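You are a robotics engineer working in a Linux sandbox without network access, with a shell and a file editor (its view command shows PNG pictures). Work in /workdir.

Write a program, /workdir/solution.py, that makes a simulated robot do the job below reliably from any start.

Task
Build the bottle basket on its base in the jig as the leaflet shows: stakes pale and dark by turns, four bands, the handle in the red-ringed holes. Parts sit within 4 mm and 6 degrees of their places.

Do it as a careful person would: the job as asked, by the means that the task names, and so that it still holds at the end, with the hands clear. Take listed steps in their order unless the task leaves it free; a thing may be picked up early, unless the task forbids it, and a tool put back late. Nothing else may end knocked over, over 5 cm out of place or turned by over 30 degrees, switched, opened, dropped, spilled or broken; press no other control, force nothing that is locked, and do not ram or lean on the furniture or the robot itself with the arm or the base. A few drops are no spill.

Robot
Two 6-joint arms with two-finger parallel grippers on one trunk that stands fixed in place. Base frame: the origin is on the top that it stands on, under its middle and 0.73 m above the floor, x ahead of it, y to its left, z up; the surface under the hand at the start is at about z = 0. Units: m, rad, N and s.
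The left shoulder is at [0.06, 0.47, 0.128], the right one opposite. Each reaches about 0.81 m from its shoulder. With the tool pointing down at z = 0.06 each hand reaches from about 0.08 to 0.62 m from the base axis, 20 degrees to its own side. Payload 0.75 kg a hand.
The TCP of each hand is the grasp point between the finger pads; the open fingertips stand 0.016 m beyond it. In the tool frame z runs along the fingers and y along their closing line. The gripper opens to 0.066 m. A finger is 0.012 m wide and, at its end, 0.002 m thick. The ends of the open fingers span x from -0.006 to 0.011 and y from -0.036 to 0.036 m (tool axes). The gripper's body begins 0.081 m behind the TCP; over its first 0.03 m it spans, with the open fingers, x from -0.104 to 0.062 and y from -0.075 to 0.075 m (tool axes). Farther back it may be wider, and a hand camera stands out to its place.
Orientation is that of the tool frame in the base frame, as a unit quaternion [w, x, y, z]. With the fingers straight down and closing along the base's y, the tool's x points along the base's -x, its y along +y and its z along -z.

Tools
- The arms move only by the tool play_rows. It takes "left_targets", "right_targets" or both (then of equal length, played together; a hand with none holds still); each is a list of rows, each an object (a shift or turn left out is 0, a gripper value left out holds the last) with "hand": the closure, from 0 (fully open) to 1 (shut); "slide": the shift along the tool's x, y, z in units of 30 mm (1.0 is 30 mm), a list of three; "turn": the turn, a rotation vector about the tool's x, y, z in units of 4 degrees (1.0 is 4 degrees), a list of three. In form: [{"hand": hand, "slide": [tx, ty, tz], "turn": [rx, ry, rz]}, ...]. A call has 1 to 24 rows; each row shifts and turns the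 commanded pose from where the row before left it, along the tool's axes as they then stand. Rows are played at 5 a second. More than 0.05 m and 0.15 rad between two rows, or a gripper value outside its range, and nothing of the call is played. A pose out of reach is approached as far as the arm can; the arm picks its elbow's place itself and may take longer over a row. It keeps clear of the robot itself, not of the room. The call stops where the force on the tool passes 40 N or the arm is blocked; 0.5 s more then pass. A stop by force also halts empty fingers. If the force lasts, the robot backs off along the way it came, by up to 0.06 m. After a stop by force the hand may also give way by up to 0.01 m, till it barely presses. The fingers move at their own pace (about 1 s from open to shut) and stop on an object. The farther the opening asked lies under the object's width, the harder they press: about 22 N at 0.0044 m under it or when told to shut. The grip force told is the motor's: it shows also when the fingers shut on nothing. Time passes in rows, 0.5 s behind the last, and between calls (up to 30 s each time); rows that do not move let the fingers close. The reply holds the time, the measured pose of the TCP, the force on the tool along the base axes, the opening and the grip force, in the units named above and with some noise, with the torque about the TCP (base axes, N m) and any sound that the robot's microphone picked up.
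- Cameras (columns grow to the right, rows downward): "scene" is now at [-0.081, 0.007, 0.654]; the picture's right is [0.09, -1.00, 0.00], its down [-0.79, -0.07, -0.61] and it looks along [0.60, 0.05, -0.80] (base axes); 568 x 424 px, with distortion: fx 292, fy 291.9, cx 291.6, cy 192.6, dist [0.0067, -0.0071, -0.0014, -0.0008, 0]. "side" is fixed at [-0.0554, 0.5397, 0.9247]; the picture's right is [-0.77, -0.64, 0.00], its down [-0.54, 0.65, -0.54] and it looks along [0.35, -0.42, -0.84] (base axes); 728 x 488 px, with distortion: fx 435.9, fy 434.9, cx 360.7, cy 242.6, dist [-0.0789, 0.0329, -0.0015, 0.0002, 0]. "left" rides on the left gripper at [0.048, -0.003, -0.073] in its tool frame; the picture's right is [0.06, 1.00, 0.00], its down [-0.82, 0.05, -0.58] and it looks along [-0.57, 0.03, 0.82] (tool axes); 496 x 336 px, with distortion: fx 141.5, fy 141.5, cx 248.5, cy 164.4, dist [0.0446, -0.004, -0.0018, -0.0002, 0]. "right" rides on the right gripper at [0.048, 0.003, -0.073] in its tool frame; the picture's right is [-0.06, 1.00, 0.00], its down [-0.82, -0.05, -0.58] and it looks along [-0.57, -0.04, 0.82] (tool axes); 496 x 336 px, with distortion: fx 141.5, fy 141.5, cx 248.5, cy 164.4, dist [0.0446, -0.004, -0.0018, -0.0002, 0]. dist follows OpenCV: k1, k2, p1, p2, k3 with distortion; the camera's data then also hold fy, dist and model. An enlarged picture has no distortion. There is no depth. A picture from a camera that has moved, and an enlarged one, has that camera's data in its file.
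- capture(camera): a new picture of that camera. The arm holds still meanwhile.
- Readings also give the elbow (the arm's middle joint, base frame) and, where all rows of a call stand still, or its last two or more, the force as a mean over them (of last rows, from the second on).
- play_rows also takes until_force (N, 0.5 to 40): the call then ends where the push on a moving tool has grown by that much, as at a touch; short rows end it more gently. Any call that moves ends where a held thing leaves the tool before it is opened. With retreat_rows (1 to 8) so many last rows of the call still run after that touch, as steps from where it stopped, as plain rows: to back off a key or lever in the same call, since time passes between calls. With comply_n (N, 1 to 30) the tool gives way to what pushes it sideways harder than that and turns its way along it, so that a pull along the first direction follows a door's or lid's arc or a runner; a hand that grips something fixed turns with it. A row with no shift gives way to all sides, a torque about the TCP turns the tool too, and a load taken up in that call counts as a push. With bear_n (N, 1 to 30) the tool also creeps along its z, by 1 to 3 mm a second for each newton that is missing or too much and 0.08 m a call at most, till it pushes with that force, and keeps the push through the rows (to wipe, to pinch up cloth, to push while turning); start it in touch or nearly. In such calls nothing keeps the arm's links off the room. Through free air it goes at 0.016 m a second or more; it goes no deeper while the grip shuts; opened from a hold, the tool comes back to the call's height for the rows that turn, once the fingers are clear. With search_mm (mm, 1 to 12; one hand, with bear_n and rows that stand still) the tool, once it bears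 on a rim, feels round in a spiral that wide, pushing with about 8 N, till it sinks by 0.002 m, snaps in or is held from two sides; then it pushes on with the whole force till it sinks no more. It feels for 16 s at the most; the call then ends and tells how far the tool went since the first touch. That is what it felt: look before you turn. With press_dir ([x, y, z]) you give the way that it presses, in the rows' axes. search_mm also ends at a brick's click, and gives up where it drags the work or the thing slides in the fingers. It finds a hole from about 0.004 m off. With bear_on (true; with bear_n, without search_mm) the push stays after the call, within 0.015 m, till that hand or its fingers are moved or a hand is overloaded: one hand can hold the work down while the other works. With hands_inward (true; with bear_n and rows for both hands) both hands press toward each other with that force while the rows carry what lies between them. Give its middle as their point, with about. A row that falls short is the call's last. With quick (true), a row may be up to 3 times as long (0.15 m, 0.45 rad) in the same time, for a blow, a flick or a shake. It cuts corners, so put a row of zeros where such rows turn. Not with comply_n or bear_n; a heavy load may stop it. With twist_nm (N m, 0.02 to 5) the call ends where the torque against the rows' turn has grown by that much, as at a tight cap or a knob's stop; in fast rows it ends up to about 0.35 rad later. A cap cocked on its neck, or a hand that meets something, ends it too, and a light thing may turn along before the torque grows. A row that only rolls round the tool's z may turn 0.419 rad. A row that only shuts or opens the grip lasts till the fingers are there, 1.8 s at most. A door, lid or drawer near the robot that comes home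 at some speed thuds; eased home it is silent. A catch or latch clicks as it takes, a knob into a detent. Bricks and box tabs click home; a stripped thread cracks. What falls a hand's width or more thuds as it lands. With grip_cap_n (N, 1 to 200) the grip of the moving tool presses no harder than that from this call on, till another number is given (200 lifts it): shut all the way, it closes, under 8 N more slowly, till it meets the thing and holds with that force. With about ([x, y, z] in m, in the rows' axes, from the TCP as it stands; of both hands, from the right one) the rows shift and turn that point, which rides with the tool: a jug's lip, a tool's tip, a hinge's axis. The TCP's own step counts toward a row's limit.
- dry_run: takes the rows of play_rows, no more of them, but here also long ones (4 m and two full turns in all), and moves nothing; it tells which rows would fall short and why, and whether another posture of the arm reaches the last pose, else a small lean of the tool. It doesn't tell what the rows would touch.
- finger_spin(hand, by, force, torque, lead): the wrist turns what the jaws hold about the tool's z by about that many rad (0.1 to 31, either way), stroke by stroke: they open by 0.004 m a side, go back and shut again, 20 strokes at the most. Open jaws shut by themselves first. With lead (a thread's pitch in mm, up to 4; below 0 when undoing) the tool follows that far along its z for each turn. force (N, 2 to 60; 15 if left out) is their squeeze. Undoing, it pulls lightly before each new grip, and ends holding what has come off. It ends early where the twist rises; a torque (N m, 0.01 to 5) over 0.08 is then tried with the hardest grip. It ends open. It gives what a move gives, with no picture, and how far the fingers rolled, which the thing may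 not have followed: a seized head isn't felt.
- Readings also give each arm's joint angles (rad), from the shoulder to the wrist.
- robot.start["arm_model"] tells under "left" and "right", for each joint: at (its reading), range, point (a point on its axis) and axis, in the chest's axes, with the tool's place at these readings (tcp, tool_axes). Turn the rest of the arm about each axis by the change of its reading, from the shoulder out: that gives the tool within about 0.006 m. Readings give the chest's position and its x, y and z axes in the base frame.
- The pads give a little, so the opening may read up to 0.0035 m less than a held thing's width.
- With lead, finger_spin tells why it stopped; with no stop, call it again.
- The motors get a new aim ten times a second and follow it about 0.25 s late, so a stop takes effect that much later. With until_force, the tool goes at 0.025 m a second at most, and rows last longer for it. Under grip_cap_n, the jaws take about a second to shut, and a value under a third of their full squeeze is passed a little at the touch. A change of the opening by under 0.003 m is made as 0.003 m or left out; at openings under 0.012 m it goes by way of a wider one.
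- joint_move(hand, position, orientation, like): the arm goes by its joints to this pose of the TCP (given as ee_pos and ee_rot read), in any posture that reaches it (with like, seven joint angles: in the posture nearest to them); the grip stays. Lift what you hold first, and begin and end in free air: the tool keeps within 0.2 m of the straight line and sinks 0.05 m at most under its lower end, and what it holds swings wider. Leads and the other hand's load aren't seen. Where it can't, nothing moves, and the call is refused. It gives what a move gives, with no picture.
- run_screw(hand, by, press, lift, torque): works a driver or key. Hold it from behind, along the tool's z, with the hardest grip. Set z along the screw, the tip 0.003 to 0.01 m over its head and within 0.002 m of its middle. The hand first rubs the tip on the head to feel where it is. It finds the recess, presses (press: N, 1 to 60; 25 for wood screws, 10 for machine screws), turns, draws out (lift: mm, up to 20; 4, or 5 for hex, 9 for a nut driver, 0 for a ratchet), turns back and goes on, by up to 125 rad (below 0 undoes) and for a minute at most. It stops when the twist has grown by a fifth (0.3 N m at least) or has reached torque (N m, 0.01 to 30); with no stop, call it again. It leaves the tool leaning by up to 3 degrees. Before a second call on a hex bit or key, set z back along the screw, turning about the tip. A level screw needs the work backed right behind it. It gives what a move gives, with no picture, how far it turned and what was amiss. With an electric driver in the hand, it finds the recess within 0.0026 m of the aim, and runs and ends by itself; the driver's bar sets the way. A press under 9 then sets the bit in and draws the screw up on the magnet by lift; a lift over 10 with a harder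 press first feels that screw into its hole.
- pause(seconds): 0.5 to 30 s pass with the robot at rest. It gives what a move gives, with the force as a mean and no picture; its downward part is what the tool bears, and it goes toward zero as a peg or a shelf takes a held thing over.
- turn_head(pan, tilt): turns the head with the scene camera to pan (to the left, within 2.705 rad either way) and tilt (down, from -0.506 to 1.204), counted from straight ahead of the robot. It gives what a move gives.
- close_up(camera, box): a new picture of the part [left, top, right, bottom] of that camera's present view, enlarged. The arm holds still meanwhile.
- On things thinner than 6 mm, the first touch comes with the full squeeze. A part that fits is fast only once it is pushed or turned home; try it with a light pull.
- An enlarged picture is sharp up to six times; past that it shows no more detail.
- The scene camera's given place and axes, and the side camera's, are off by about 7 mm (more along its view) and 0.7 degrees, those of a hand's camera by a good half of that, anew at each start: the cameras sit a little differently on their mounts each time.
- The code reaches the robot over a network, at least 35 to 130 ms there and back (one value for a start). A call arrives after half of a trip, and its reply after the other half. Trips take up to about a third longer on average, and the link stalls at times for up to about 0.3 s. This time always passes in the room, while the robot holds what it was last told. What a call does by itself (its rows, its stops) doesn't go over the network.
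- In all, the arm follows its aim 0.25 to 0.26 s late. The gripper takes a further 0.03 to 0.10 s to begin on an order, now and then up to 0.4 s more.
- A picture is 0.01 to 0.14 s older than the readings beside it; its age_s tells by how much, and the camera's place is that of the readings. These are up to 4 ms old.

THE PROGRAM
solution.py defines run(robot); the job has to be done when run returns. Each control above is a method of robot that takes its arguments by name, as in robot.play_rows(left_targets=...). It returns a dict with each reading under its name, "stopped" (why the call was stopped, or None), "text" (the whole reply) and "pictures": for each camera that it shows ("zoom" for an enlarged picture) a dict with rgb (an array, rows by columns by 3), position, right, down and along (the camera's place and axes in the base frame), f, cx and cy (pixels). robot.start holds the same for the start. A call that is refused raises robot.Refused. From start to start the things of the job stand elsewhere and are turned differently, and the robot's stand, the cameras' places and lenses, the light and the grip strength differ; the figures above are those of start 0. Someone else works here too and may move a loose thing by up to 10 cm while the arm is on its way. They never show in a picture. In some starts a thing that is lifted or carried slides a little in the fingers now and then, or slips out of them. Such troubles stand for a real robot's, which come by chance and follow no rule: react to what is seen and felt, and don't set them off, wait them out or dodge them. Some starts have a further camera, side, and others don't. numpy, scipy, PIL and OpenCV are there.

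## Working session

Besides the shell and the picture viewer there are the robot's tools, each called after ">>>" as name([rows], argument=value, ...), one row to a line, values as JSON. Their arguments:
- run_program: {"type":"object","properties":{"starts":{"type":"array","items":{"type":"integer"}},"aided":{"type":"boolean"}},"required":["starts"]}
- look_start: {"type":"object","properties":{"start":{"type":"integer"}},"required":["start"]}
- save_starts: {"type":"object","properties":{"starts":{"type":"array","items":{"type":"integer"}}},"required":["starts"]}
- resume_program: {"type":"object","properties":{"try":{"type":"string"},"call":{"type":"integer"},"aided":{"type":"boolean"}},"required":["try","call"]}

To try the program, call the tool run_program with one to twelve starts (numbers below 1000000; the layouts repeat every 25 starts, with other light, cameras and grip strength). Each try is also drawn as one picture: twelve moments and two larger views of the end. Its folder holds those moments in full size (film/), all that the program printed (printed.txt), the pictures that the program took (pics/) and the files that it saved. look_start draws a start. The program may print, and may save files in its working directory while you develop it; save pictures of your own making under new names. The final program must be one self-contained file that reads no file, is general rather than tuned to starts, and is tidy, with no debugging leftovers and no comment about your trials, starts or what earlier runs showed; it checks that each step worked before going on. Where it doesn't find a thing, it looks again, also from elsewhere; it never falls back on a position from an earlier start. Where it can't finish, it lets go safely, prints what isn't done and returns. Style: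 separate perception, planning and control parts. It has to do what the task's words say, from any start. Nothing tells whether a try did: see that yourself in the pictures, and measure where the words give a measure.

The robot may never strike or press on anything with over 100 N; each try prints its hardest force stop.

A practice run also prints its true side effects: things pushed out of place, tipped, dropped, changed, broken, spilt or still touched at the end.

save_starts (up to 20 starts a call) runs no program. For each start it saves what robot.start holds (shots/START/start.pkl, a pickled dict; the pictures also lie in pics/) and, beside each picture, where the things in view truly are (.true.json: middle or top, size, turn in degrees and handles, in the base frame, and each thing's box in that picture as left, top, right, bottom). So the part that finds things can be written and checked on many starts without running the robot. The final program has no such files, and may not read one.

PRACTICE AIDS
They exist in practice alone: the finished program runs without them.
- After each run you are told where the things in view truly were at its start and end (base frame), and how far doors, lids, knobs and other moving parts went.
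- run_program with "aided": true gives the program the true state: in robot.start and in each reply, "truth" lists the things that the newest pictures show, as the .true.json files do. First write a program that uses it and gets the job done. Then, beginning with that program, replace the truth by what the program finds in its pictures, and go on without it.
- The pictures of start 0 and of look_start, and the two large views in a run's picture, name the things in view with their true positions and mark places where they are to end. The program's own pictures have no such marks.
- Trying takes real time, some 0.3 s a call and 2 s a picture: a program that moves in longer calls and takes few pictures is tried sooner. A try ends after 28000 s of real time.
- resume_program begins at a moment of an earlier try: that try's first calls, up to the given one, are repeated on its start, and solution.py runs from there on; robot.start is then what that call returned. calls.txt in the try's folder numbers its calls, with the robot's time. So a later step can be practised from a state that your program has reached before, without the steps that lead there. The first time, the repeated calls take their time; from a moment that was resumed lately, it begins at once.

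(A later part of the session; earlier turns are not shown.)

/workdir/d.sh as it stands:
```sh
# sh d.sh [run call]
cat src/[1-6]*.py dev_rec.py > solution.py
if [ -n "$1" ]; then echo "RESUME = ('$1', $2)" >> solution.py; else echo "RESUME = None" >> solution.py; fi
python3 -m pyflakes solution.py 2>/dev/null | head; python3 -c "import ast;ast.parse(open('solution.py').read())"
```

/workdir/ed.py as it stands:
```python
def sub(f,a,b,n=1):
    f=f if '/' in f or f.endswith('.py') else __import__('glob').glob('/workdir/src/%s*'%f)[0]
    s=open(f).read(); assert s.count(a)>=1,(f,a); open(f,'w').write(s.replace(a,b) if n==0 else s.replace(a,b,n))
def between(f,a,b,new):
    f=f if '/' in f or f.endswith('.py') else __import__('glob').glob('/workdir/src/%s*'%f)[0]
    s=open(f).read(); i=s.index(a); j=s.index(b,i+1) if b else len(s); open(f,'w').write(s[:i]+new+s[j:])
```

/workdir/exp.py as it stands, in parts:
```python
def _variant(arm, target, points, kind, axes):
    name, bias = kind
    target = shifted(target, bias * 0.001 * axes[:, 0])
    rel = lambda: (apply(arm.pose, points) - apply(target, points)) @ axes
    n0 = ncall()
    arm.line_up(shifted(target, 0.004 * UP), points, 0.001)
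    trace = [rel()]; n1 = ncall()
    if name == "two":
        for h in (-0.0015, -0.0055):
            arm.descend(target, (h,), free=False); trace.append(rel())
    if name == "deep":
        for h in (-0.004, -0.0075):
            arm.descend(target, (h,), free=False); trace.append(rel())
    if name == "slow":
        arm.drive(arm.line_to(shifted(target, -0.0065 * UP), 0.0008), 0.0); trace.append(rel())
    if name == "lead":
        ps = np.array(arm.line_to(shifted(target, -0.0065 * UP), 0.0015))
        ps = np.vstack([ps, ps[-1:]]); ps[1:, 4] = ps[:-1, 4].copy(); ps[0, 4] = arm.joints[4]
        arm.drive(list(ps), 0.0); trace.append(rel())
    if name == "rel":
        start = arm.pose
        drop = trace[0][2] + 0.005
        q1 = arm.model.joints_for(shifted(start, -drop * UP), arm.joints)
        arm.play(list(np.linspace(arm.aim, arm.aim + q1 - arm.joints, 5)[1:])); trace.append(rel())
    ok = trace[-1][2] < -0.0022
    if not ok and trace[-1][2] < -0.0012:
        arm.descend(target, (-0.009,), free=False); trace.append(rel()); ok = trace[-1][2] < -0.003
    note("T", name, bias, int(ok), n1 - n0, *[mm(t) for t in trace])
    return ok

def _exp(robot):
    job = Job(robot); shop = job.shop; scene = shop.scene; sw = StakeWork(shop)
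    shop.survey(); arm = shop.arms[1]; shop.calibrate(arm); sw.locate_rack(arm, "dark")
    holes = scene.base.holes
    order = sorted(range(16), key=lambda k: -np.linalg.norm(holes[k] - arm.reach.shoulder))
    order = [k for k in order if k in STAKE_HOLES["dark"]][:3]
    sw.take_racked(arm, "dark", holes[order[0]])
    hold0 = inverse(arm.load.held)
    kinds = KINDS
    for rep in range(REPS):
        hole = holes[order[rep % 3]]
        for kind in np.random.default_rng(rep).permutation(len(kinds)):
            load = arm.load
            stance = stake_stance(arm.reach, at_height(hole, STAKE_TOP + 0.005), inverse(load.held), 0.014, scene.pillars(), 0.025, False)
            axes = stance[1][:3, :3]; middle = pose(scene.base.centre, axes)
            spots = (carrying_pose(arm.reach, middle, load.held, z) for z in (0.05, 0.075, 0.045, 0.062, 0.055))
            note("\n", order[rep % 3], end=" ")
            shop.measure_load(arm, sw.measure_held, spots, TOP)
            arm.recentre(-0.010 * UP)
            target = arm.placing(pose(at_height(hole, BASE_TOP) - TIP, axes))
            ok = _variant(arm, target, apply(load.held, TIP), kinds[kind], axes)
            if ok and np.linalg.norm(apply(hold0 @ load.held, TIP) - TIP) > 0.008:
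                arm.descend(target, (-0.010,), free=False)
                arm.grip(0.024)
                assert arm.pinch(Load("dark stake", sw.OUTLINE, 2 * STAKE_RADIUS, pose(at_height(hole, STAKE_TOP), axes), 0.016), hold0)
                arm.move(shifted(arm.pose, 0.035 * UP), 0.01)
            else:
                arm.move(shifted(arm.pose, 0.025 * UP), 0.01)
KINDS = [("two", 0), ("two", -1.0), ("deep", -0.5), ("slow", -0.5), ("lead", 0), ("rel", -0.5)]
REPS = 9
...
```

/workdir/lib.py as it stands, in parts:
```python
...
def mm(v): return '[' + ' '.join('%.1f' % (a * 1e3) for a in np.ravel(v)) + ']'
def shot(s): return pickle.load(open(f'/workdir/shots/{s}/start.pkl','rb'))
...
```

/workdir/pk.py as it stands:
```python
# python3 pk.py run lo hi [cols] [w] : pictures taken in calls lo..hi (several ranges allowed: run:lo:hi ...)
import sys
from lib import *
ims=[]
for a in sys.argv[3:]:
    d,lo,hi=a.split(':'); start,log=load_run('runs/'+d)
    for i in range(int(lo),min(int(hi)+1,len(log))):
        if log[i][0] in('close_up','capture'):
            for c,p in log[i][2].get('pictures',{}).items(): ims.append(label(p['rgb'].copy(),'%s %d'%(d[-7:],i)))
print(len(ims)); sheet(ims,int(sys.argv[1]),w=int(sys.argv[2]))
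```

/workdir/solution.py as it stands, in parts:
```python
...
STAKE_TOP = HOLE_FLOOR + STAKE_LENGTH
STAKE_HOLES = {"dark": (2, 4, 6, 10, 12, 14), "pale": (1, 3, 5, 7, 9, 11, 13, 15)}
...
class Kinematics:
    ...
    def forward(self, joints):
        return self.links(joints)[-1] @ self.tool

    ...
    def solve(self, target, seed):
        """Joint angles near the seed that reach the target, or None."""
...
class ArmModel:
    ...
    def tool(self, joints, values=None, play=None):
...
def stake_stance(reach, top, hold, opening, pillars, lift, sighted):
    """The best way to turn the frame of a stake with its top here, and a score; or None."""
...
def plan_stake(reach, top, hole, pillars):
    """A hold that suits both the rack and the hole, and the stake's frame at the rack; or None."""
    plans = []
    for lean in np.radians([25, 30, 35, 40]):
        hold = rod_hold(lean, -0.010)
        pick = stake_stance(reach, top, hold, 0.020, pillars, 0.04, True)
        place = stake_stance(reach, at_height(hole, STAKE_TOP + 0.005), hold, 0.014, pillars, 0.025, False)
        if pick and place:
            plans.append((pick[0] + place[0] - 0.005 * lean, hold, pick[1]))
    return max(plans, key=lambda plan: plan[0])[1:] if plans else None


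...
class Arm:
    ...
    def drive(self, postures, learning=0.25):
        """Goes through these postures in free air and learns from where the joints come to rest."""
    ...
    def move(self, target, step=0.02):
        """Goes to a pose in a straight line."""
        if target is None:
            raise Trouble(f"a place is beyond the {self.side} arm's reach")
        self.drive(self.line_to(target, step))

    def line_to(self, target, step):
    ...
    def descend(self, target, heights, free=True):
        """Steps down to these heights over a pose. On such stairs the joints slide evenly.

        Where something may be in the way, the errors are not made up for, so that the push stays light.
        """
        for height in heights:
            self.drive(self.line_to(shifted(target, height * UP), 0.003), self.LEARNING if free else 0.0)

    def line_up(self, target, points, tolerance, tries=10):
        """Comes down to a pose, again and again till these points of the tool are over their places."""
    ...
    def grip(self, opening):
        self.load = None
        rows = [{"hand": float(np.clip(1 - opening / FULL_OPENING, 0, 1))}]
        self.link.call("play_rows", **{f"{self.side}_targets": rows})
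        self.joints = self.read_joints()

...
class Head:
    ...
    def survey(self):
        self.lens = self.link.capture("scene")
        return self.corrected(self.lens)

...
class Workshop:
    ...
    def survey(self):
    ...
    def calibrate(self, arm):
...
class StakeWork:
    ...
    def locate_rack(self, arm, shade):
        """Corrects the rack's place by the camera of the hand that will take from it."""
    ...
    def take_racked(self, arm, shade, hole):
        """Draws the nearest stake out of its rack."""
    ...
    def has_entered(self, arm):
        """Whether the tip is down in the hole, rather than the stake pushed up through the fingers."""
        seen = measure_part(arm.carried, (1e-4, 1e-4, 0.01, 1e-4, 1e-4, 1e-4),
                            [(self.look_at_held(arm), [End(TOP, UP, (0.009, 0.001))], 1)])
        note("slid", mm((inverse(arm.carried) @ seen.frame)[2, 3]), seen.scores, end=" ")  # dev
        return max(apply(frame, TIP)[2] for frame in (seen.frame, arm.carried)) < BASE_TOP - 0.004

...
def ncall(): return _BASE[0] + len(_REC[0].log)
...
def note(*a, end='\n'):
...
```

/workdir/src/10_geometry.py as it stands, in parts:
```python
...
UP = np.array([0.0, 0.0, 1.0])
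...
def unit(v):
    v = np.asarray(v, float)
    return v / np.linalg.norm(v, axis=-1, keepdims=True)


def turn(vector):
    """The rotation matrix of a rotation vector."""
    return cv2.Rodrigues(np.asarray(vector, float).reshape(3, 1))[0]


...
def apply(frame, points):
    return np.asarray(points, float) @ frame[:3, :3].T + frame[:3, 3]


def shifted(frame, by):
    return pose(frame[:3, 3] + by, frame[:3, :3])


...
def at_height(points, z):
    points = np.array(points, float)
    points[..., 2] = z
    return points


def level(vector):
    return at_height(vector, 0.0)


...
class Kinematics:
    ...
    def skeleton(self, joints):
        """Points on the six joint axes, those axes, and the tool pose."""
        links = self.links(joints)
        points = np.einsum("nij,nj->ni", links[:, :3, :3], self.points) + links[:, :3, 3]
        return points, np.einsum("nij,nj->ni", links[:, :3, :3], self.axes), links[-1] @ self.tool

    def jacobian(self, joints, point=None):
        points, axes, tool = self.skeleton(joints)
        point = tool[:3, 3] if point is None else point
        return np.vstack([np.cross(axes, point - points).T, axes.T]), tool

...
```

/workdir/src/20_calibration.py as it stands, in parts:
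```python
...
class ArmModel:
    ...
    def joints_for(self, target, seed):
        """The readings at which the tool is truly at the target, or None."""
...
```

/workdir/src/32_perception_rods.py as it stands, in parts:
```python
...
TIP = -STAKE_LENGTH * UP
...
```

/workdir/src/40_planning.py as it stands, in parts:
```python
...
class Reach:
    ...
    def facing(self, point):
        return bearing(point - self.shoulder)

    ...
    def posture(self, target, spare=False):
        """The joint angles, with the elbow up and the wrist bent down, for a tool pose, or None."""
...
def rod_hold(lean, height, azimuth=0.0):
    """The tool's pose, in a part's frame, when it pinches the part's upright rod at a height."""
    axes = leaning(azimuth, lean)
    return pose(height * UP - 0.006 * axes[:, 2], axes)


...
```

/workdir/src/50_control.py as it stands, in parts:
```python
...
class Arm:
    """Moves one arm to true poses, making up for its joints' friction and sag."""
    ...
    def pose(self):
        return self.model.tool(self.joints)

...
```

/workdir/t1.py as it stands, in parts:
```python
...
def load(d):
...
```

```bash
cd /workdir && grep -h " T " runs/028_start*/notes.txt | sed -e 's/ (.* T / /' | cut -c1-150
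cat > q14.py <<'EOF'
from lib import *
class L: readings=shot(7)
for side in ('right','left'):
  a=Arm(L,side); a.reach.elbow_room=0.2
  for r in ((0.55,0.60,0.66) if side=='right' else (0.45,0.5,0.56)):
    top=at_height(a.reach.shoulder+r*unit(level(np.array([0.355,0.06,0])-a.reach.shoulder)),0.152)
    for lean in (25,30,35,40,45):
        fr=pose(top,turn(a.reach.facing(top)*UP)); tool=fr@rod_hold(np.radians(lean),-0.01)
        q=a.reach.posture(tool); 
        if q is None: print(side,r,lean,None); continue
        q1=a.model.joints_for(shifted(tool,-0.004*UP),q); J=fr[:3,:3].T@a.kinematics.jacobian(q,apply(fr,TIP))[0][:3]
        print(side,r,lean,q[[1,2,4]].round(2),mm((q1-q)[[1,2,4]]),J[0,[1,2,4]].round(2),J[2,[1,2,4]].round(2),'wrist %.3f'%np.linalg.norm(a.kinematics.skeleton(q)[0][4]-a.reach.shoulder))
EOF
python3 q14.py; grep -c . runs/028_start8/notes.txt
```

```text
 14 slow -0.50 1 5 [-0.6 0.5 1.8] [0.1 -0.3 -4.8]
 14 deep -0.50 1 10 [0.3 -0.8 1.0] [-0.8 0.2 -6.0] [-0.9 0.1 -9.1]
 14 rel -0.50 0 15 [-0.1 -0.2 1.2] [0.8 -0.1 -0.4]
 14 lead 0 1 15 [0.2 -0.0 5.5] [-2.1 0.0 -10.7]
 14 two 0 1 20 [-0.8 -1.0 2.9] [-0.8 0.0 -2.6] [-0.1 0.2 -3.5]
 14 slow -0.50 1 30 [0.8 0.7 5.2] [-0.3 0.4 -7.4]
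 14 deep -0.50 1 15 [-0.0 0.7 3.1] [0.8 -0.3 -3.2] [1.5 -0.3 -4.4]
 14 slow -0.50 1 10 [-0.5 -0.3 1.9] [1.1 -0.0 -3.6]
 14 deep -0.50 1 5 [0.6 -0.3 5.2] [-0.4 -0.3 -4.6] [-0.4 -0.3 -8.9]
 14 rel -0.50 1 25 [0.9 0.5 4.4] [0.6 0.4 -3.3]
 14 slow -0.50 0 5 [-0.0 -0.6 -0.4] [2.0 -0.5 -0.5]
 14 deep -0.50 1 10 [0.2 1.0 4.9] [1.0 0.7 -2.7] [1.0 0.5 -8.5]
 14 rel -0.50 1 15 [0.2 -0.8 5.1] [0.8 -0.1 -6.2]
 14 lead 0 0 5 [-0.6 -0.8 3.2] [3.6 -1.2 -0.2]
 14 two 0 1 15 [0.8 -0.2 2.6] [0.5 0.3 -2.7] [0.6 0.2 -3.5]
 14 two -1.00 0 5 [-0.0 -0.2 0.5] [1.9 0.1 0.5] [2.5 0.2 0.3]
 12 lead 0 1 5 [0.8 -0.0 5.8] [0.4 0.9 -5.6]
 12 two 0 1 15 [0.5 -0.2 6.8] [0.2 -0.2 -2.5] [0.2 -0.2 -5.0]
 12 deep -0.50 1 5 [0.1 -0.0 3.8] [0.4 0.3 -2.7] [0.3 0.2 -6.0]
 12 two -1.00 1 5 [-0.5 -0.1 2.9] [0.3 -0.6 -0.7] [0.9 -0.5 -4.3]
 12 rel -0.50 1 5 [-0.6 -0.5 4.7] [0.7 0.2 -2.6]
 12 slow -0.50 1 5 [0.5 0.1 3.2] [-0.0 0.2 -5.8]
 2 slow -0.50 1 5 [0.1 -0.3 4.4] [0.1 0.4 -6.0]
 2 rel -0.50 0 10 [-0.1 -0.3 3.6] [2.4 -0.0 -0.8]
 2 deep -0.50 1 5 [0.0 0.5 4.0] [1.9 0.8 -1.5] [1.9 0.6 -4.4]
 2 lead 0 1 5 [-0.8 0.5 1.4] [1.3 0.1 -6.9]
 2 two 0 0 5 [1.0 -0.1 6.7] [1.9 0.7 -1.1] [4.1 1.2 -1.1]
 2 two -1.00 0 5 [0.0 -0.2 3.6] [0.7 -0.5 -0.6] [4.6 -0.3 -0.8]
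 14 deep -0.50 1 20 [0.6 0.4 3.0] [0.7 0.3 -2.5] [0.6 -0.4 -7.6]
 14 rel -0.50 1 10 [-0.1 -0.6 4.2] [0.5 0.3 -8.2]
 14 lead 0 0 5 [-0.8 -0.1 3.5] [0.5 -0.9 0.8]
right 0.55 25 [0.39 1.37 0.95] [2.7 9.4 -12.0] [-0.1  -0.36 -0.3 ] [-0.55 -0.38 -0.09] wrist 0.505
right 0.55 30 [0.34 1.47 0.81] [3.3 8.7 -12.0] [-0.1  -0.37 -0.29] [-0.55 -0.39 -0.1 ] wrist 0.487
right 0.55 35 [0.3  1.57 0.67] [3.9 8.0 -12.0] [-0.1  -0.37 -0.28] [-0.55 -0.41 -0.12] wrist 0.469
right 0.55 40 [0.26 1.65 0.53] [4.6 7.4 -12.0] [-0.1  -0.38 -0.27] [-0.55 -0.41 -0.13] wrist 0.452
right 0.55 45 [0.24 1.74 0.38] [5.2 6.9 -12.1] [-0.1  -0.38 -0.26] [-0.55 -0.42 -0.15] wrist 0.435
right 0.6 25 [0.58 1.05 1.07] [1.2 11.4 -12.5] [-0.1  -0.32 -0.3 ] [-0.6  -0.39 -0.09] wrist 0.551
right 0.6 30 [0.52 1.19 0.92] [2.1 9.9 -12.0] [-0.1  -0.33 -0.29] [-0.6 -0.4 -0.1] wrist 0.533
right 0.6 35 [0.47 1.3  0.76] [2.9 8.8 -11.7] [-0.1  -0.34 -0.28] [-0.6  -0.41 -0.12] wrist 0.515
right 0.6 40 [0.42 1.41 0.61] [3.7 7.9 -11.6] [-0.1  -0.35 -0.27] [-0.6  -0.42 -0.13] wrist 0.498
right 0.6 45 [0.39 1.5  0.46] [4.4 7.1 -11.5] [-0.1  -0.36 -0.26] [-0.6  -0.43 -0.15] wrist 0.482
right 0.66 25 None
right 0.66 30 [0.81 0.66 1.14] [-2.5 18.1 -15.6] [-0.1  -0.27 -0.29] [-0.66 -0.4  -0.1 ] wrist 0.589
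right 0.66 35 [0.72 0.87 0.95] [0.4 12.5 -13.0] [-0.1  -0.29 -0.28] [-0.66 -0.42 -0.12] wrist 0.572
right 0.66 40 [0.65 1.02 0.77] [1.9 10.0 -11.9] [-0.1  -0.3  -0.27] [-0.66 -0.43 -0.13] wrist 0.555
right 0.66 45 [0.6  1.15 0.61] [3.0 8.4 -11.4] [-0.1  -0.32 -0.26] [-0.66 -0.44 -0.15] wrist 0.539
left 0.45 25 [0.06 1.83 0.81] [4.2 8.7 -12.9] [-0.1 -0.4 -0.3] [-0.45 -0.37 -0.09] wrist 0.415
left 0.45 30 [0.02 1.91 0.69] [4.8 8.4 -13.1] [-0.1  -0.4  -0.29] [-0.45 -0.38 -0.1 ] wrist 0.397
left 0.45 35 [-0.01  1.99  0.56] [5.4 8.1 -13.4] [-0.1  -0.4  -0.28] [-0.45 -0.39 -0.12] wrist 0.379
left 0.45 40 [-0.04  2.06  0.42] [6.0 7.7 -13.8] [-0.1  -0.4  -0.27] [-0.45 -0.4  -0.13] wrist 0.361
left 0.45 45 [-0.06  2.13  0.29] [6.8 7.4 -14.2] [-0.1  -0.41 -0.26] [-0.45 -0.41 -0.15] wrist 0.344
left 0.5 25 [0.22 1.62 0.87] [3.6 8.7 -12.3] [-0.1  -0.38 -0.3 ] [-0.5  -0.38 -0.09] wrist 0.459
left 0.5 30 [0.18 1.71 0.73] [4.1 8.3 -12.4] [-0.1  -0.39 -0.29] [-0.5  -0.39 -0.1 ] wrist 0.441
left 0.5 35 [0.14 1.79 0.6 ] [4.7 7.9 -12.6] [-0.1  -0.39 -0.28] [-0.5  -0.4  -0.12] wrist 0.423
left 0.5 40 [0.11 1.87 0.46] [5.3 7.4 -12.8] [-0.1  -0.39 -0.27] [-0.5  -0.41 -0.13] wrist 0.406
left 0.5 45 [0.09 1.94 0.32] [6.0 7.0 -13.0] [-0.1  -0.4  -0.26] [-0.5  -0.41 -0.15] wrist 0.389
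left 0.56 25 [0.42 1.31 0.97] [2.5 9.6 -12.1] [-0.1  -0.35 -0.3 ] [-0.56 -0.38 -0.09] wrist 0.514
left 0.56 30 [0.37 1.42 0.83] [3.1 8.8 -11.9] [-0.1  -0.36 -0.29] [-0.56 -0.4  -0.1 ] wrist 0.496
left 0.56 35 [0.33 1.52 0.68] [3.8 8.1 -11.9] [-0.1  -0.37 -0.28] [-0.56 -0.41 -0.12] wrist 0.478
left 0.56 40 [0.3  1.61 0.54] [4.4 7.5 -11.9] [-0.1  -0.37 -0.27] [-0.56 -0.42 -0.13] wrist 0.461
left 0.56 45 [0.27 1.69 0.4 ] [5.1 6.9 -11.9] [-0.1  -0.38 -0.26] [-0.56 -0.42 -0.15] wrist 0.444
29
```

```bash
cd /workdir && python3 - <<'EOF'
from ed import *
sub('40','''        place = stake_stance(reach, at_height(hole, STAKE_TOP + 0.005), hold, 0.014, pillars, 0.025, False)
        if pick and place:
            plans.append((pick[0] + place[0] - 0.005 * lean, hold, pick[1]))''','''        place, turned = (stake_stance(reach, at_height(hole, STAKE_TOP + 0.005), rod_hold(lean - slip, -0.010),
                                      0.014, pillars, 0.025, False) for slip in np.radians([0, 7]))
        if pick and place:
            plans.append((pick[0] + place[0] - 0.005 * lean + 0.01 * bool(turned), hold, pick[1]))''')
sub('40','''    """A hold that suits both the rack and the hole, and the stake's frame at the rack; or None."""''','''    """A hold that suits both the rack and the hole, and the stake's frame at the rack; or None.

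    The hole should stay within reach if the stake turns a little in the fingers.
    """''')
sub('exp.py','''[k for k in order if k in STAKE_HOLES["dark"]][:3]''','''[k for k in order if k in STAKE_HOLES["dark"]][2:]''')
sub('exp.py','rep % 3','rep % 4',0)
sub('exp.py','> 0.008:','> 0.004:')
between('exp.py','    arm.line_up(','    ok = trace','''    def held_shoulder(goal):
        q = arm.joints.copy(); full = arm.model.joints_for(goal, q); free = [2, 3, 4]
        q[5] = full[5]
        for _ in range(3):
            p = apply(arm.model.tool(q), points); J = arm.kinematics.jacobian(q, apply(arm.kinematics.forward(q), points))[0][:3]
            q[free] += np.linalg.solve(J[:, free], apply(goal, points) - p)
        return q
    if name.startswith("hs"):
        for attempt in range(10):
            arm.move(shifted(target, 0.021 * UP))
            for h in (0.017, 0.013, 0.009, 0.005):
                q = held_shoulder(shifted(target, h * UP))
                arm.sag[1] = 0.004; arm.trend[1] = 0.0
                arm.drive(list(np.linspace(arm.joints, q, 3)[1:]), arm.LEARNING * [0, 0, 1, 1, 1, 1])
            if np.linalg.norm(rel()[:2]) < 0.001 * (1 + attempt / 10): break
    else:
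        arm.line_up(shifted(target, 0.005 * UP), points, 0.001)
    trace = [rel()]; n1 = ncall()
    if name == "two":
        for h in (-0.0015, -0.0055):
            arm.descend(target, (h,), free=False); trace.append(rel())
    if name == "deep":
        for h in (-0.0045,):
            arm.descend(target, (h,), free=False); trace.append(rel())
    if name == "deeper":
        for h in (-0.008,):
            arm.descend(target, (h,), free=False); trace.append(rel())
    if name == "slow":
        arm.drive(arm.line_to(shifted(target, -0.0065 * UP), 0.0008), 0.0); trace.append(rel())
    if name == "hs":
        arm.drive(list(np.linspace(arm.joints, held_shoulder(shifted(target, -0.0045 * UP)), 7)[1:]), 0.0); trace.append(rel())
''')
sub('exp.py','trace[-1][2] < -0.0012:','trace[-1][2] < 0.003 and trace[-1][0] < 0.002:')
between('exp.py','KINDS = [("two"','_run','''KINDS = [("deep", -0.3), ("deep", -1.2), ("deeper", -0.8), ("slow", -0.8), ("hs", -0.8)]
REPS = 12
''')
EOF
sh d.sh; cat exp.py >> solution.py
```

```text
(no output)
```

>>> run_program(starts=[7,10,3], aided=true)

```text
start 7: the program ran to its end; ended at 1173 s after 1062 calls; force stops 0; side effects: sb black4 is still touched; picture: runs/029_start7/film.png
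truly, at the start (base frame, m): pale stake middle [0.4, 0.311, 0.069], turned -90.0 degrees; pale stake middle [0.44, 0.311, 0.069], turned -90.0 degrees; pale stake middle [0.4, 0.277, 0.069], turned -90.0 degrees; pale stake middle [0.44, 0.277, 0.069], turned -90.0 degrees; pale stake middle [0.4, 0.243, 0.069], turned -90.0 degrees; pale stake middle [0.441, 0.242, 0.069], turned -90.0 degrees; pale stake middle [0.399, 0.208, 0.069], turned -90.0 degrees; pale stake middle [0.44, 0.209, 0.069], turned -90.0 degrees; dark stake middle [0.4, -0.091, 0.069], turned -90.0 degrees; dark stake middle [0.44, -0.091, 0.069], turned -90.0 degrees; dark stake middle [0.4, -0.125, 0.069], turned -90.0 degrees; dark stake middle [0.44, -0.125, 0.069], turned -90.0 degrees; dark stake middle [0.4, -0.159, 0.069], turned -90.0 degrees; dark stake middle [0.44, -0.159, 0.069], turned -90.0 degrees; black woven band middle [0.176, -0.105, 0.012], turned -112.0 degrees; striped woven band middle [0.327, 0.553, 0.012], turned 58.0 degrees
truly, at the end (base frame, m): pale stake middle [0.4, 0.311, 0.069], turned -90.0 degrees; pale stake middle [0.44, 0.311, 0.069], turned -90.0 degrees; pale stake middle [0.4, 0.277, 0.069], turned -90.0 degrees; pale stake middle [0.44, 0.277, 0.069], turned -90.0 degrees; pale stake middle [0.4, 0.243, 0.069], turned -90.0 degrees; pale stake middle [0.441, 0.242, 0.069], turned -90.0 degrees; pale stake middle [0.399, 0.208, 0.069], turned -90.0 degrees; pale stake middle [0.44, 0.209, 0.069], turned -90.0 degrees; dark stake middle [0.4, -0.091, 0.069], turned -90.0 degrees; dark stake middle [0.44, -0.091, 0.069], turned -90.0 degrees; dark stake middle [0.402, -0.123, 0.069], turned -90.0 degrees; dark stake middle [0.44, -0.125, 0.069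], turned -90.0 degrees; dark stake middle [0.312, 0.019, 0.109], turned -44.0 degrees; dark stake middle [0.44, -0.159, 0.069], turned -90.0 degrees; black woven band middle [0.176, -0.105, 0.012], turned -112.0 degrees; striped woven band middle [0.327, 0.553, 0.012], turned 58.0 degrees

AGAIN=1 calls 1062

start 10: the program crashed; ended at 572 s after 542 calls; force stops 0; side effects: none; picture: runs/029_start10/film.png
truly, at the start (base frame, m): pale stake middle [0.4, 0.311, 0.069], turned -90.0 degrees; pale stake middle [0.44, 0.311, 0.069], turned -90.0 degrees; pale stake middle [0.4, 0.277, 0.069], turned -90.0 degrees; pale stake middle [0.44, 0.277, 0.069], turned -90.0 degrees; pale stake middle [0.4, 0.243, 0.069], turned -90.0 degrees; pale stake middle [0.441, 0.242, 0.069], turned -90.0 degrees; pale stake middle [0.399, 0.208, 0.069], turned -90.0 degrees; pale stake middle [0.44, 0.209, 0.069], turned -90.0 degrees; dark stake middle [0.4, -0.091, 0.069], turned -90.0 degrees; dark stake middle [0.44, -0.091, 0.069], turned -90.0 degrees; dark stake middle [0.4, -0.125, 0.069], turned -90.0 degrees; dark stake middle [0.44, -0.125, 0.069], turned -90.0 degrees; dark stake middle [0.4, -0.159, 0.069], turned -90.0 degrees; dark stake middle [0.44, -0.159, 0.069], turned -90.0 degrees; black woven band middle [0.211, -0.111, 0.012], turned -167.0 degrees; striped woven band middle [0.246, 0.444, 0.012], turned -147.0 degrees
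truly, at the end (base frame, m): pale stake middle [0.4, 0.311, 0.069], turned -90.0 degrees; pale stake middle [0.44, 0.311, 0.069], turned -90.0 degrees; pale stake middle [0.4, 0.277, 0.069], turned -90.0 degrees; pale stake middle [0.44, 0.277, 0.069], turned -90.0 degrees; pale stake middle [0.4, 0.243, 0.069], turned -90.0 degrees; pale stake middle [0.441, 0.242, 0.069], turned -90.0 degrees; pale stake middle [0.399, 0.208, 0.069], turned -90.0 degrees; pale stake middle [0.44, 0.209, 0.069], turned -90.0 degrees; dark stake middle [0.4, -0.091, 0.069], turned -90.0 degrees; dark stake middle [0.44, -0.091, 0.069], turned -90.0 degrees; dark stake middle [0.4, -0.125, 0.069], turned -90.0 degrees; dark stake middle [0.44, -0.125, 0.069], turned -90.0 degrees; dark stake middle [0.298, 0.084, 0.01], turned 144.0 degrees; dark stake middle [0.44, -0.159, 0.069], turned -90.0 degrees; black woven band middle [0.211, -0.111, 0.012], turned -167.0 degrees; striped woven band middle [0.246, 0.444, 0.012], turned -147.0 degrees

AGAIN=5 calls 542
Traceback (most recent call last):
  File "solution.py", line 2129, in run
    try: _run(rec)
         ~~~~^^^^^
  File "solution.py", line 2231, in _exp
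    assert arm.pinch(Load("dark stake", sw.OUTLINE, 2 * STAKE_RADIUS, pose(at_height(hole, STAKE_TOP), axes), 0.016), hold0)
           ~~~~~~~~~^^^^^^^^^^^^^^^^^^^^^^^^^^^^^^^^^^^^^^^^^^^^^^^^^^^^^^^^^^^^^^^^^^^^^^^^^^^^^^^^^^^^^^^^^^^^^^^^^^^^^^^^
AssertionError

start 3: the program ran to its end; ended at 1305 s after 1218 calls; force stops 0; side effects: sb black4 is still touched; picture: runs/029_start3/film.png
truly, at the start (base frame, m): pale stake middle [0.4, 0.311, 0.069], turned -90.0 degrees; pale stake middle [0.44, 0.311, 0.069], turned -90.0 degrees; pale stake middle [0.4, 0.277, 0.069], turned -90.0 degrees; pale stake middle [0.44, 0.277, 0.069], turned -90.0 degrees; pale stake middle [0.4, 0.243, 0.069], turned -90.0 degrees; pale stake middle [0.441, 0.242, 0.069], turned -90.0 degrees; pale stake middle [0.399, 0.208, 0.069], turned -90.0 degrees; pale stake middle [0.44, 0.209, 0.069], turned -90.0 degrees; dark stake middle [0.4, -0.091, 0.069], turned -90.0 degrees; dark stake middle [0.44, -0.091, 0.069], turned -90.0 degrees; dark stake middle [0.4, -0.125, 0.069], turned -90.0 degrees; dark stake middle [0.44, -0.125, 0.069], turned -90.0 degrees; dark stake middle [0.4, -0.159, 0.069], turned -90.0 degrees; dark stake middle [0.44, -0.159, 0.069], turned -90.0 degrees; black woven band middle [0.147, -0.041, 0.012], turned -74.0 degrees; striped woven band middle [0.242, 0.463, 0.012], turned 166.0 degrees
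truly, at the end (base frame, m): pale stake middle [0.4, 0.311, 0.069], turned -90.0 degrees; pale stake middle [0.44, 0.311, 0.069], turned -90.0 degrees; pale stake middle [0.4, 0.277, 0.069], turned -90.0 degrees; pale stake middle [0.44, 0.277, 0.069], turned -90.0 degrees; pale stake middle [0.4, 0.243, 0.069], turned -90.0 degrees; pale stake middle [0.441, 0.242, 0.069], turned -90.0 degrees; pale stake middle [0.399, 0.208, 0.069], turned -90.0 degrees; pale stake middle [0.44, 0.209, 0.069], turned -90.0 degrees; dark stake middle [0.4, -0.091, 0.069], turned -90.0 degrees; dark stake middle [0.44, -0.091, 0.069], turned -90.0 degrees; dark stake middle [0.4, -0.125, 0.069], turned -90.0 degrees; dark stake middle [0.44, -0.125, 0.069], turned -90.0 degrees; dark stake middle [0.312, 0.018, 0.102], turned -43.0 degrees; dark stake middle [0.44, -0.159, 0.069], turned -90.0 degrees; black woven band middle [0.147, -0.041, 0.012], turned -74.0 degrees; striped woven band middle [0.242, 0.463, 0.012], turned 166.0 degrees

AGAIN=1 calls 1218
```

```bash
cd /workdir; cat > q15.py <<'EOF'
import re,sys,glob,collections,numpy as np
R=collections.defaultdict(list)
for f in sorted(glob.glob('runs/%s_start*/notes.txt'%sys.argv[1])):
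    for l in open(f):
        m=re.search(r'^ *(\d+) .* T (\w+) (\S+) (\d) (\d+) (.*)',l)
        if m: R[m[2],m[3]].append((int(m[4]),int(m[5]),[np.array(x.split(),float) for x in re.findall(r'\[(.*?)\]',m[6])],f.split('/')[1][-2:],m[1]))
for k,v in sorted(R.items()):
    ok=np.array([x[0] for x in v]); h=np.array([x[2][0] for x in v])
    print(k,'%d/%d'%(ok.sum(),len(v)),'calls %.1f'%np.mean([x[1] for x in v]),'hover',h.mean(0).round(1),h.std(0).round(1),'2nd push',sum(len(x[2])>2 for x in v), 'end', np.mean([x[2][1] for x in v if x[0]],axis=0).round(1))
    if len(sys.argv)>2:
        for x in v:
            if not x[0]: print('     ',x[3],x[4],*x[2])
EOF
python3 q15.py 029 v
```

```text
('deep', '-0.30') 19/31 calls 9.4 hover [0.2 0.1 6. ] [0.5 0.4 1.6] 2nd push 9 end [ 0.1 -0.  -3. ]
      10 2 [ 0.6 -0.4  5.5] [ 2.5 -1.2 -1.2]
      10 4 [0.2 0.1 6.6] [ 2.6 -1.1 -1.7]
      10 6 [-0.  -0.2  6.9] [ 2.   0.1 -1.7]
      10 2 [ 0.6 -0.1  5.4] [ 0.9 -0.5 -1.5] [ 3.4 -0.8 -1.6]
      t3 6 [-0.7 -0.2  4.6] [ 1.9 -1.7 -0.7] [ 5.3 -1.4 -0.6]
      t3 2 [ 1.1 -0.4  7.5] [ 2.1 -0.4  3.6]
      t3 10 [ 0.5 -0.2  6.8] [ 1.4 -0.3  0.6] [ 2.  -0.2 -2.9]
      t3 4 [ 0.9 -0.2  7.9] [ 1.7  0.6 -0.7] [ 5.1  0.7 -0.8]
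      t7 6 [ 0.4 -0.3  5.4] [ 3.  -0.1 -0.6]
      t7 6 [0.4 0.1 4.1] [ 4.3 -0.1 -0.5]
      t7 4 [0.2 0.1 6.1] [ 2.5 -0.  -1.1]
      t7 6 [0.1 0.9 7.2] [ 2.4  1.  -0.1]
('deep', '-1.20') 26/30 calls 10.5 hover [0.1 0.1 5.9] [0.5 0.5 1.4] 2nd push 8 end [ 0.4 -0.1 -3.1]
      10 10 [-0.4  0.1  5.3] [ 1.5 -1.1  1.1] [ 3.8 -1.1 -0.5]
      10 4 [0.6 0.6 4. ] [ 3.7  0.7 -0.9]
      t3 6 [ 0.1 -0.9  7.4] [-0.8  1.1 -1.9] [ 2.   0.4 -1.9]
      t7 4 [ 0.6 -0.5  6.8] [ 2.  -1.3 -0.9]
('deeper', '-0.80') 22/31 calls 11.5 hover [ 0.1 -0.1  6.2] [0.6 0.6 1.8] 2nd push 1 end [ 0.4  0.2 -5.6]
      10 4 [-0.3  0.6  7.7] [ 2.9  0.3 -0.7]
      10 6 [ 0.6 -0.7  8. ] [ 2.7 -0.7 -1.1]
      t3 2 [-0.4 -1.   5.8] [ 3.2 -0.6 -0.8]
      t3 4 [ 0.5 -0.8  5. ] [ 3.7 -2.  -1.4]
      t3 2 [ 0.8 -0.5  5.5] [ 3.5 -0.3 -0.3]
      t3 2 [ 0.9 -0.2  4.4] [ 3.  -0.1 -0.6]
      t3 6 [0.9 0.2 9.5] [ 4.1  1.5 -0.9]
      t7 4 [ 0.4 -1.   4.5] [ 5.1 -1.4 -0.8]
      t7 2 [-0.3 -0.2  7.2] [ 3.  -1.  -0.1]
('hs', '-0.80') 26/31 calls 8.2 hover [0.  0.2 4.5] [0.6 0.4 2.7] 2nd push 0 end [ 0.2  0.2 -4.8]
      10 2 [0.7 0.3 6.4] [ 3.2  0.2 -0.7]
      10 4 [0.9 0.2 6.9] [4.  2.4 0.1]
      t3 10 [1.  0.1 8.1] [ 3.3 -0.4 -1.3]
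      t7 4 [ 0.4 -0.3  4.7] [ 4.3 -1.2 -0.4]
      t7 6 [-1.   0.3  5.4] [ 2.8 -0.7 -1.7]
('slow', '-0.80') 25/30 calls 12.3 hover [0.3 0.  6.6] [0.5 0.5 1.8] 2nd push 4 end [ 0.5 -0.1 -5.7]
      10 2 [ 0.9 -0.2  4.4] [ 2.  -0.5 -0.9] [ 4.7 -0.4 -1. ]
      10 2 [ 0.4 -0.1  5.4] [ 4.3  0.4 -1.1]
      t3 6 [ 0.5 -0.4  8.6] [ 2.6 -2.4 -2. ]
      t7 4 [-0.5 -0.3  5.7] [ 1.4 -1.7 -1.4] [ 3.2 -1.5 -1.2]
      t7 10 [-0.4  0.3  8.4] [ 2.5 -0.5  0.4]
```

```bash
cd /workdir && python3 - <<'EOF'
from ed import *
between('exp.py','KINDS = [("deep"','_run','''KINDS = [("deep", -1.4), ("deep", -2.1), ("slow", -1.4), ("slow", -2.1), ("hs", -1.4)]
REPS = 12
''')
sub('exp.py','''                arm.descend(target, (-0.010,), free=False)
                arm.grip(0.024)''','''                arm.descend(target, (-0.010,), free=False)
                if not sw.has_entered(arm):
                    note("NOTIN"); arm.move(shifted(arm.pose, 0.025 * UP), 0.01); continue
                arm.grip(0.024)''')
sub('exp.py','''shop.survey(); arm = shop.arms[1]; shop.calibrate(arm); sw.locate_rack(arm, "dark")''','''left = robot.start["left_ee_pos"][2] * 1e4 % 10 < 10 and any(abs(t["centre"][0] - 0.234) < 0.002 and "black" in t["name"] for t in robot.start["truth"])
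    shade = "pale" if left else "dark"
    shop.survey(); arm = shop.arms[0 if left else 1]; shop.calibrate(arm); sw.locate_rack(arm, shade)''')
sub('exp.py','''[k for k in order if k in STAKE_HOLES["dark"]][2:]''','''[k for k in order if k in STAKE_HOLES[shade]]; order = order[1::2] if left else order[2:]''')
sub('exp.py','''sw.take_racked(arm, "dark"''','''sw.take_racked(arm, shade''')
EOF
sh d.sh; cat exp.py >> solution.py
```

```text
(no output)
```

>>> run_program(starts=[7,10,8], aided=true)

```text
start 7: the program ran to its end; ended at 1187 s after 1065 calls; force stops 0; side effects: sb black4 is still touched; picture: runs/030_start7/film.png
truly, at the start (base frame, m): pale stake middle [0.4, 0.311, 0.069], turned -90.0 degrees; pale stake middle [0.44, 0.311, 0.069], turned -90.0 degrees; pale stake middle [0.4, 0.277, 0.069], turned -90.0 degrees; pale stake middle [0.44, 0.277, 0.069], turned -90.0 degrees; pale stake middle [0.4, 0.243, 0.069], turned -90.0 degrees; pale stake middle [0.441, 0.242, 0.069], turned -90.0 degrees; pale stake middle [0.399, 0.208, 0.069], turned -90.0 degrees; pale stake middle [0.44, 0.209, 0.069], turned -90.0 degrees; dark stake middle [0.4, -0.091, 0.069], turned -90.0 degrees; dark stake middle [0.44, -0.091, 0.069], turned -90.0 degrees; dark stake middle [0.4, -0.125, 0.069], turned -90.0 degrees; dark stake middle [0.44, -0.125, 0.069], turned -90.0 degrees; dark stake middle [0.4, -0.159, 0.069], turned -90.0 degrees; dark stake middle [0.44, -0.159, 0.069], turned -90.0 degrees; black woven band middle [0.176, -0.105, 0.012], turned -112.0 degrees; striped woven band middle [0.327, 0.553, 0.012], turned 58.0 degrees
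truly, at the end (base frame, m): pale stake middle [0.4, 0.311, 0.069], turned -90.0 degrees; pale stake middle [0.44, 0.311, 0.069], turned -90.0 degrees; pale stake middle [0.4, 0.277, 0.069], turned -90.0 degrees; pale stake middle [0.44, 0.277, 0.069], turned -90.0 degrees; pale stake middle [0.4, 0.243, 0.069], turned -90.0 degrees; pale stake middle [0.441, 0.242, 0.069], turned -90.0 degrees; pale stake middle [0.399, 0.208, 0.069], turned -90.0 degrees; pale stake middle [0.44, 0.209, 0.069], turned -90.0 degrees; dark stake middle [0.4, -0.091, 0.069], turned -90.0 degrees; dark stake middle [0.44, -0.091, 0.069], turned -90.0 degrees; dark stake middle [0.4, -0.125, 0.069], turned -90.0 degrees; dark stake middle [0.44, -0.125, 0.069], turned -90.0 degrees; dark stake middle [0.314, 0.017, 0.105], turned -43.0 degrees; dark stake middle [0.44, -0.159, 0.069], turned -90.0 degrees; black woven band middle [0.176, -0.105, 0.012], turned -112.0 degrees; striped woven band middle [0.327, 0.553, 0.012], turned 58.0 degrees

AGAIN=1 calls 1065

start 10: the program crashed; ended at 1059 s after 977 calls; force stops 0; side effects: sb black4 is still touched; picture: runs/030_start10/film.png
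truly, at the start (base frame, m): pale stake middle [0.4, 0.311, 0.069], turned -90.0 degrees; pale stake middle [0.44, 0.311, 0.069], turned -90.0 degrees; pale stake middle [0.4, 0.277, 0.069], turned -90.0 degrees; pale stake middle [0.44, 0.277, 0.069], turned -90.0 degrees; pale stake middle [0.4, 0.243, 0.069], turned -90.0 degrees; pale stake middle [0.441, 0.242, 0.069], turned -90.0 degrees; pale stake middle [0.399, 0.208, 0.069], turned -90.0 degrees; pale stake middle [0.44, 0.209, 0.069], turned -90.0 degrees; dark stake middle [0.4, -0.091, 0.069], turned -90.0 degrees; dark stake middle [0.44, -0.091, 0.069], turned -90.0 degrees; dark stake middle [0.4, -0.125, 0.069], turned -90.0 degrees; dark stake middle [0.44, -0.125, 0.069], turned -90.0 degrees; dark stake middle [0.4, -0.159, 0.069], turned -90.0 degrees; dark stake middle [0.44, -0.159, 0.069], turned -90.0 degrees; black woven band middle [0.211, -0.111, 0.012], turned -167.0 degrees; striped woven band middle [0.246, 0.444, 0.012], turned -147.0 degrees
truly, at the end (base frame, m): pale stake middle [0.4, 0.311, 0.069], turned -90.0 degrees; pale stake middle [0.44, 0.311, 0.069], turned -90.0 degrees; pale stake middle [0.4, 0.277, 0.069], turned -90.0 degrees; pale stake middle [0.44, 0.277, 0.069], turned -90.0 degrees; pale stake middle [0.4, 0.243, 0.069], turned -90.0 degrees; pale stake middle [0.441, 0.242, 0.069], turned -90.0 degrees; pale stake middle [0.399, 0.208, 0.069], turned -90.0 degrees; pale stake middle [0.44, 0.209, 0.069], turned -90.0 degrees; dark stake middle [0.4, -0.091, 0.069], turned -90.0 degrees; dark stake middle [0.44, -0.091, 0.069], turned -90.0 degrees; dark stake middle [0.4, -0.125, 0.069], turned -90.0 degrees; dark stake middle [0.44, -0.125, 0.069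], turned -90.0 degrees; dark stake middle [0.344, 0.041, 0.122], turned -37.0 degrees; dark stake middle [0.44, -0.159, 0.069], turned -90.0 degrees; black woven band middle [0.211, -0.111, 0.012], turned -167.0 degrees; striped woven band middle [0.246, 0.444, 0.012], turned -147.0 degrees

AGAIN=7 calls 977
Traceback (most recent call last):
  File "solution.py", line 2129, in run
    try: _run(rec)
         ~~~~^^^^^
  File "solution.py", line 2226, in _exp
    shop.measure_load(arm, sw.measure_held, spots, TOP)
    ~~~~~~~~~~~~~~~~~^^^^^^^^^^^^^^^^^^^^^^^^^^^^^^^^^^
  File "solution.py", line 1567, in measure_load
    raise Trouble(f"the {arm.load.name} is not seen clearly in the fingers")
<run_path>.Trouble: the dark stake is not seen clearly in the fingers

start 8: the program crashed; ended at 665 s after 594 calls; force stops 0; side effects: sb base was pushed out of place; sb beige0 is still touched; picture: runs/030_start8/film.png
truly, at the start (base frame, m): pale stake middle [0.4, 0.311, 0.069], turned -90.0 degrees; pale stake middle [0.44, 0.311, 0.069], turned -90.0 degrees; pale stake middle [0.4, 0.277, 0.069], turned -90.0 degrees; pale stake middle [0.44, 0.277, 0.069], turned -90.0 degrees; pale stake middle [0.4, 0.243, 0.069], turned -90.0 degrees; pale stake middle [0.441, 0.242, 0.069], turned -90.0 degrees; pale stake middle [0.399, 0.208, 0.069], turned -90.0 degrees; pale stake middle [0.44, 0.209, 0.069], turned -90.0 degrees; dark stake middle [0.4, -0.091, 0.069], turned -90.0 degrees; dark stake middle [0.44, -0.091, 0.069], turned -90.0 degrees; dark stake middle [0.4, -0.125, 0.069], turned -90.0 degrees; dark stake middle [0.44, -0.125, 0.069], turned -90.0 degrees; dark stake middle [0.4, -0.159, 0.069], turned -90.0 degrees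; dark stake middle [0.44, -0.159, 0.069], turned -90.0 degrees; black woven band middle [0.234, -0.11, 0.012], turned -15.0 degrees; striped woven band middle [0.343, 0.432, 0.012], turned 43.0 degrees
truly, at the end (base frame, m): pale stake middle [0.331, 0.083, 0.136], turned -105.0 degrees; pale stake middle [0.44, 0.311, 0.069], turned -90.0 degrees; pale stake middle [0.4, 0.277, 0.069], turned -90.0 degrees; pale stake middle [0.44, 0.277, 0.069], turned -90.0 degrees; pale stake middle [0.4, 0.243, 0.069], turned -90.0 degrees; pale stake middle [0.441, 0.242, 0.069], turned -90.0 degrees; pale stake middle [0.399, 0.208, 0.069], turned -90.0 degrees; pale stake middle [0.44, 0.209, 0.069], turned -90.0 degrees; dark stake middle [0.4, -0.091, 0.069], turned -90.0 degrees; dark stake middle [0.44, -0.091, 0.069], turned -90.0 degrees; dark stake middle [0.4, -0.125, 0.069], turned -90.0 degrees; dark stake middle [0.44, -0.125, 0.069], turned -90.0 degrees; dark stake middle [0.4, -0.159, 0.069], turned -90.0 degrees; dark stake middle [0.44, -0.159, 0.069], turned -90.0 degrees; black woven band middle [0.234, -0.11, 0.012], turned -15.0 degrees; striped woven band middle [0.343, 0.432, 0.012], turned 43.0 degrees

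AGAIN=3 calls 594
Traceback (most recent call last):
  File "solution.py", line 2129, in run
    try: _run(rec)
         ~~~~^^^^^
  File "solution.py", line 2226, in _exp
    shop.measure_load(arm, sw.measure_held, spots, TOP)
    ~~~~~~~~~~~~~~~~~^^^^^^^^^^^^^^^^^^^^^^^^^^^^^^^^^^
  File "solution.py", line 1558, in measure_load
    arm.move(spot)
    ~~~~~~~~^^^^^^
  File "solution.py", line 1360, in move
    self.drive(self.line_to(target, step))
    ~~~~~~~~~~^^^^^^^^^^^^^^^^^^^^^^^^^^^^
  File "solution.py", line 1334, in drive
    stopped = self.play(aims)
  File "solution.py", line 1317, in play
    self.check_load()
    ~~~~~~~~~~~~~~~^^
  File "solution.py", line 1437, in check_load
    raise Trouble(f"the {name} has slipped from the fingers")
<run_path>.Trouble: the dark stake has slipped from the fingers
```

```bash
cd /workdir; python3 q15.py 030 v; grep -c NOTIN runs/030*/notes.txt
```

```text
('deep', '-1.40') 26/29 calls 9.3 hover [ 0.3 -0.1  6.4] [0.4 0.4 1.6] 2nd push 7 end [ 0.4 -0.3 -3.2]
      10 2 [ 0.1 -0.2  6.8] [ 1.1 -0.5  2.1] [ 2.9 -0.4 -2.1]
      t8 11 [-0.5  0.2  3.9] [2.2 0.1 0.1]
      t8 13 [ 0.3 -0.3  7.8] [ 2.4 -0.  -0.8]
('deep', '-2.10') 28/29 calls 9.1 hover [ 0.3 -0.1  6.5] [0.6 0.5 1.7] 2nd push 8 end [ 0.5 -0.1 -3.2]
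      10 2 [0.8 0.1 7.1] [ 1.5 -1.3 -1. ] [ 6.1 -0.7 -0.9]
('hs', '-1.40') 29/30 calls 7.8 hover [-0.1  0.   4.5] [0.5 0.4 1.5] 2nd push 1 end [ 0.3 -0.2 -4.5]
      t7 6 [ 0.1 -0.   4.5] [ 3.   0.9 -1.1]
('slow', '-1.40') 24/30 calls 9.8 hover [0.2 0.  6.7] [0.4 0.4 1.6] 2nd push 1 end [ 0.3 -0.1 -5.4]
      10 2 [0.3 0.  7.7] [ 2.3 -0.7 -1.6]
      10 2 [-0.2 -0.   6.5] [ 2.6 -0.7 -2.1]
      t7 2 [-0.2 -0.2  5.6] [ 4.6 -1.5 -0.9]
      t8 1 [-0.3  0.7  2.9] [ 4.   1.3 -0.4]
      t8 11 [ 0.8 -0.1  5.8] [ 2.3  1.4 -1.4]
      t8 13 [0.1 0.2 7.9] [ 4.5 -0.7 -0.6]
('slow', '-2.10') 27/30 calls 8.0 hover [0.1 0.1 6.2] [0.5 0.5 1.6] 2nd push 2 end [ 0.5 -0.2 -5.7]
      t7 10 [ 0.9 -0.1  8. ] [ 4.8 -0.1 -0.9]
      t7 10 [-0.3 -0.8  6.4] [ 4.8 -1.6 -0.8]
      t8 11 [0.1 0.8 5.5] [ 1.8  1.6 -1.2] [ 4.7  1.9 -1.3]
runs/030_start10/notes.txt:0
runs/030_start7/notes.txt:0
runs/030_start8/notes.txt:0
```

```bash
cd /workdir && tail -4 runs/030_start8/notes.txt | cut -c1-400; echo; tail -4 runs/030_start10/notes.txt | cut -c1-700; python3 pk.py 4 440 030_start8:560:600 030_start10:940:980; python3 - <<'EOF'
from lib import *
s,log=pickle.load(open('runs/030_start8/rec.pkl','rb'))
for i in range(580,len(log)):
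    n,a,r=log[i]
    if 'left_ee_pos' in r: print(i,n,r['left_ee_pos'],r['left_contact_force'],r['left_opening'],r['stopped'],[l for l in r['text'].split('\n') if 'ound' in l or 'left the' in l])
EOF
```

```text
 15 (8 0.5) held [0.2 0.1 -0.3 3.8 -0.3 -0.3] [0.46 0.68 0.56] 0.66 T slow -2.10 1 10 [-0.6 0.6 5.7] [0.5 -0.9 -5.8]
slid [0.4] [0.53] op 5.60 
 15 held [-0.5 -1.8 -3.1 -0.5 -1.8 -3.1] [0.43 0.15 0.10] 2.01 AGAIN 


 4 (8 0.3) held [0.1 -0.0 -0.2 2.0 0.3 -0.2] [0.71 0.72 0.66] 0.43 T deep -2.10 1 15 [0.5 -0.8 5.2] [-0.0 -0.8 -6.0]
slid [0.7] [0.71] op 5.70 
 4 held [-1.3 -0.4 -2.2 -10.8 2.9 -1.8] [0.64 0.38 0.31] 2.93 AGAIN held [-0.3 -0.6 -2.5 0.6 1.7 -2.5] [0.72 0.38 0.28] 1.32 AGAIN (1 4.0) held [-0.2 -0.2 -2.8 -0.2 -0.2 -2.8] [0.65 0.29 0.22] 0.74 AGAIN (1 3.4) held [-0.2 0.0 -2.7 -0.2 0.0 -2.7] [0.66 0.29 0.23] 0.69 AGAIN (1 3.3) held [-0.2 -0.1 -2.7 -0.2 -0.1 -2.7] [0.63 0.30 0.23] 0.70 AGAIN 
9
580 play_rows [0.3763, 0.1183, 0.1407] [0.4, 0.4, 2.4] 0.0056 None []
582 play_rows [0.3765, 0.1174, 0.1402] [0.7, -1.4, 2.3] 0.0236 None []
583 play_rows [0.3761, 0.1189, 0.1583] [1.8, -2.9, -1.8] 0.0236 None []
584 play_rows [0.377, 0.1189, 0.1559] [4.6, -6.0, -0.3] 0.0236 None []
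585 play_rows [0.3773, 0.119, 0.1524] [0.5, -0.2, 2.0] 0.0236 None []
586 play_rows [0.377, 0.1191, 0.14] [-0.1, -0.1, 1.8] 0.0236 None []
587 play_rows [0.3772, 0.1187, 0.1368] [0.2, -1.9, 2.8] 0.0236 None []
588 play_rows [0.3769, 0.1196, 0.1317] [1.1, -1.4, 1.7] 0.0236 None []
589 play_rows [0.3775, 0.1203, 0.1306] [-0.7, 1.2, 1.6] 0.0056 None []
590 play_rows [0.3752, 0.1224, 0.1578] [-0.1, -0.8, -5.8] 0.0056 None []
591 play_rows [0.3681, 0.0805, 0.1689] [-0.9, 9.7, -2.7] 0.0062 None []
593 play_rows [0.35, 0.0645, 0.1889] [-0.6, 1.6, -5.7] 0.0034 None []
```

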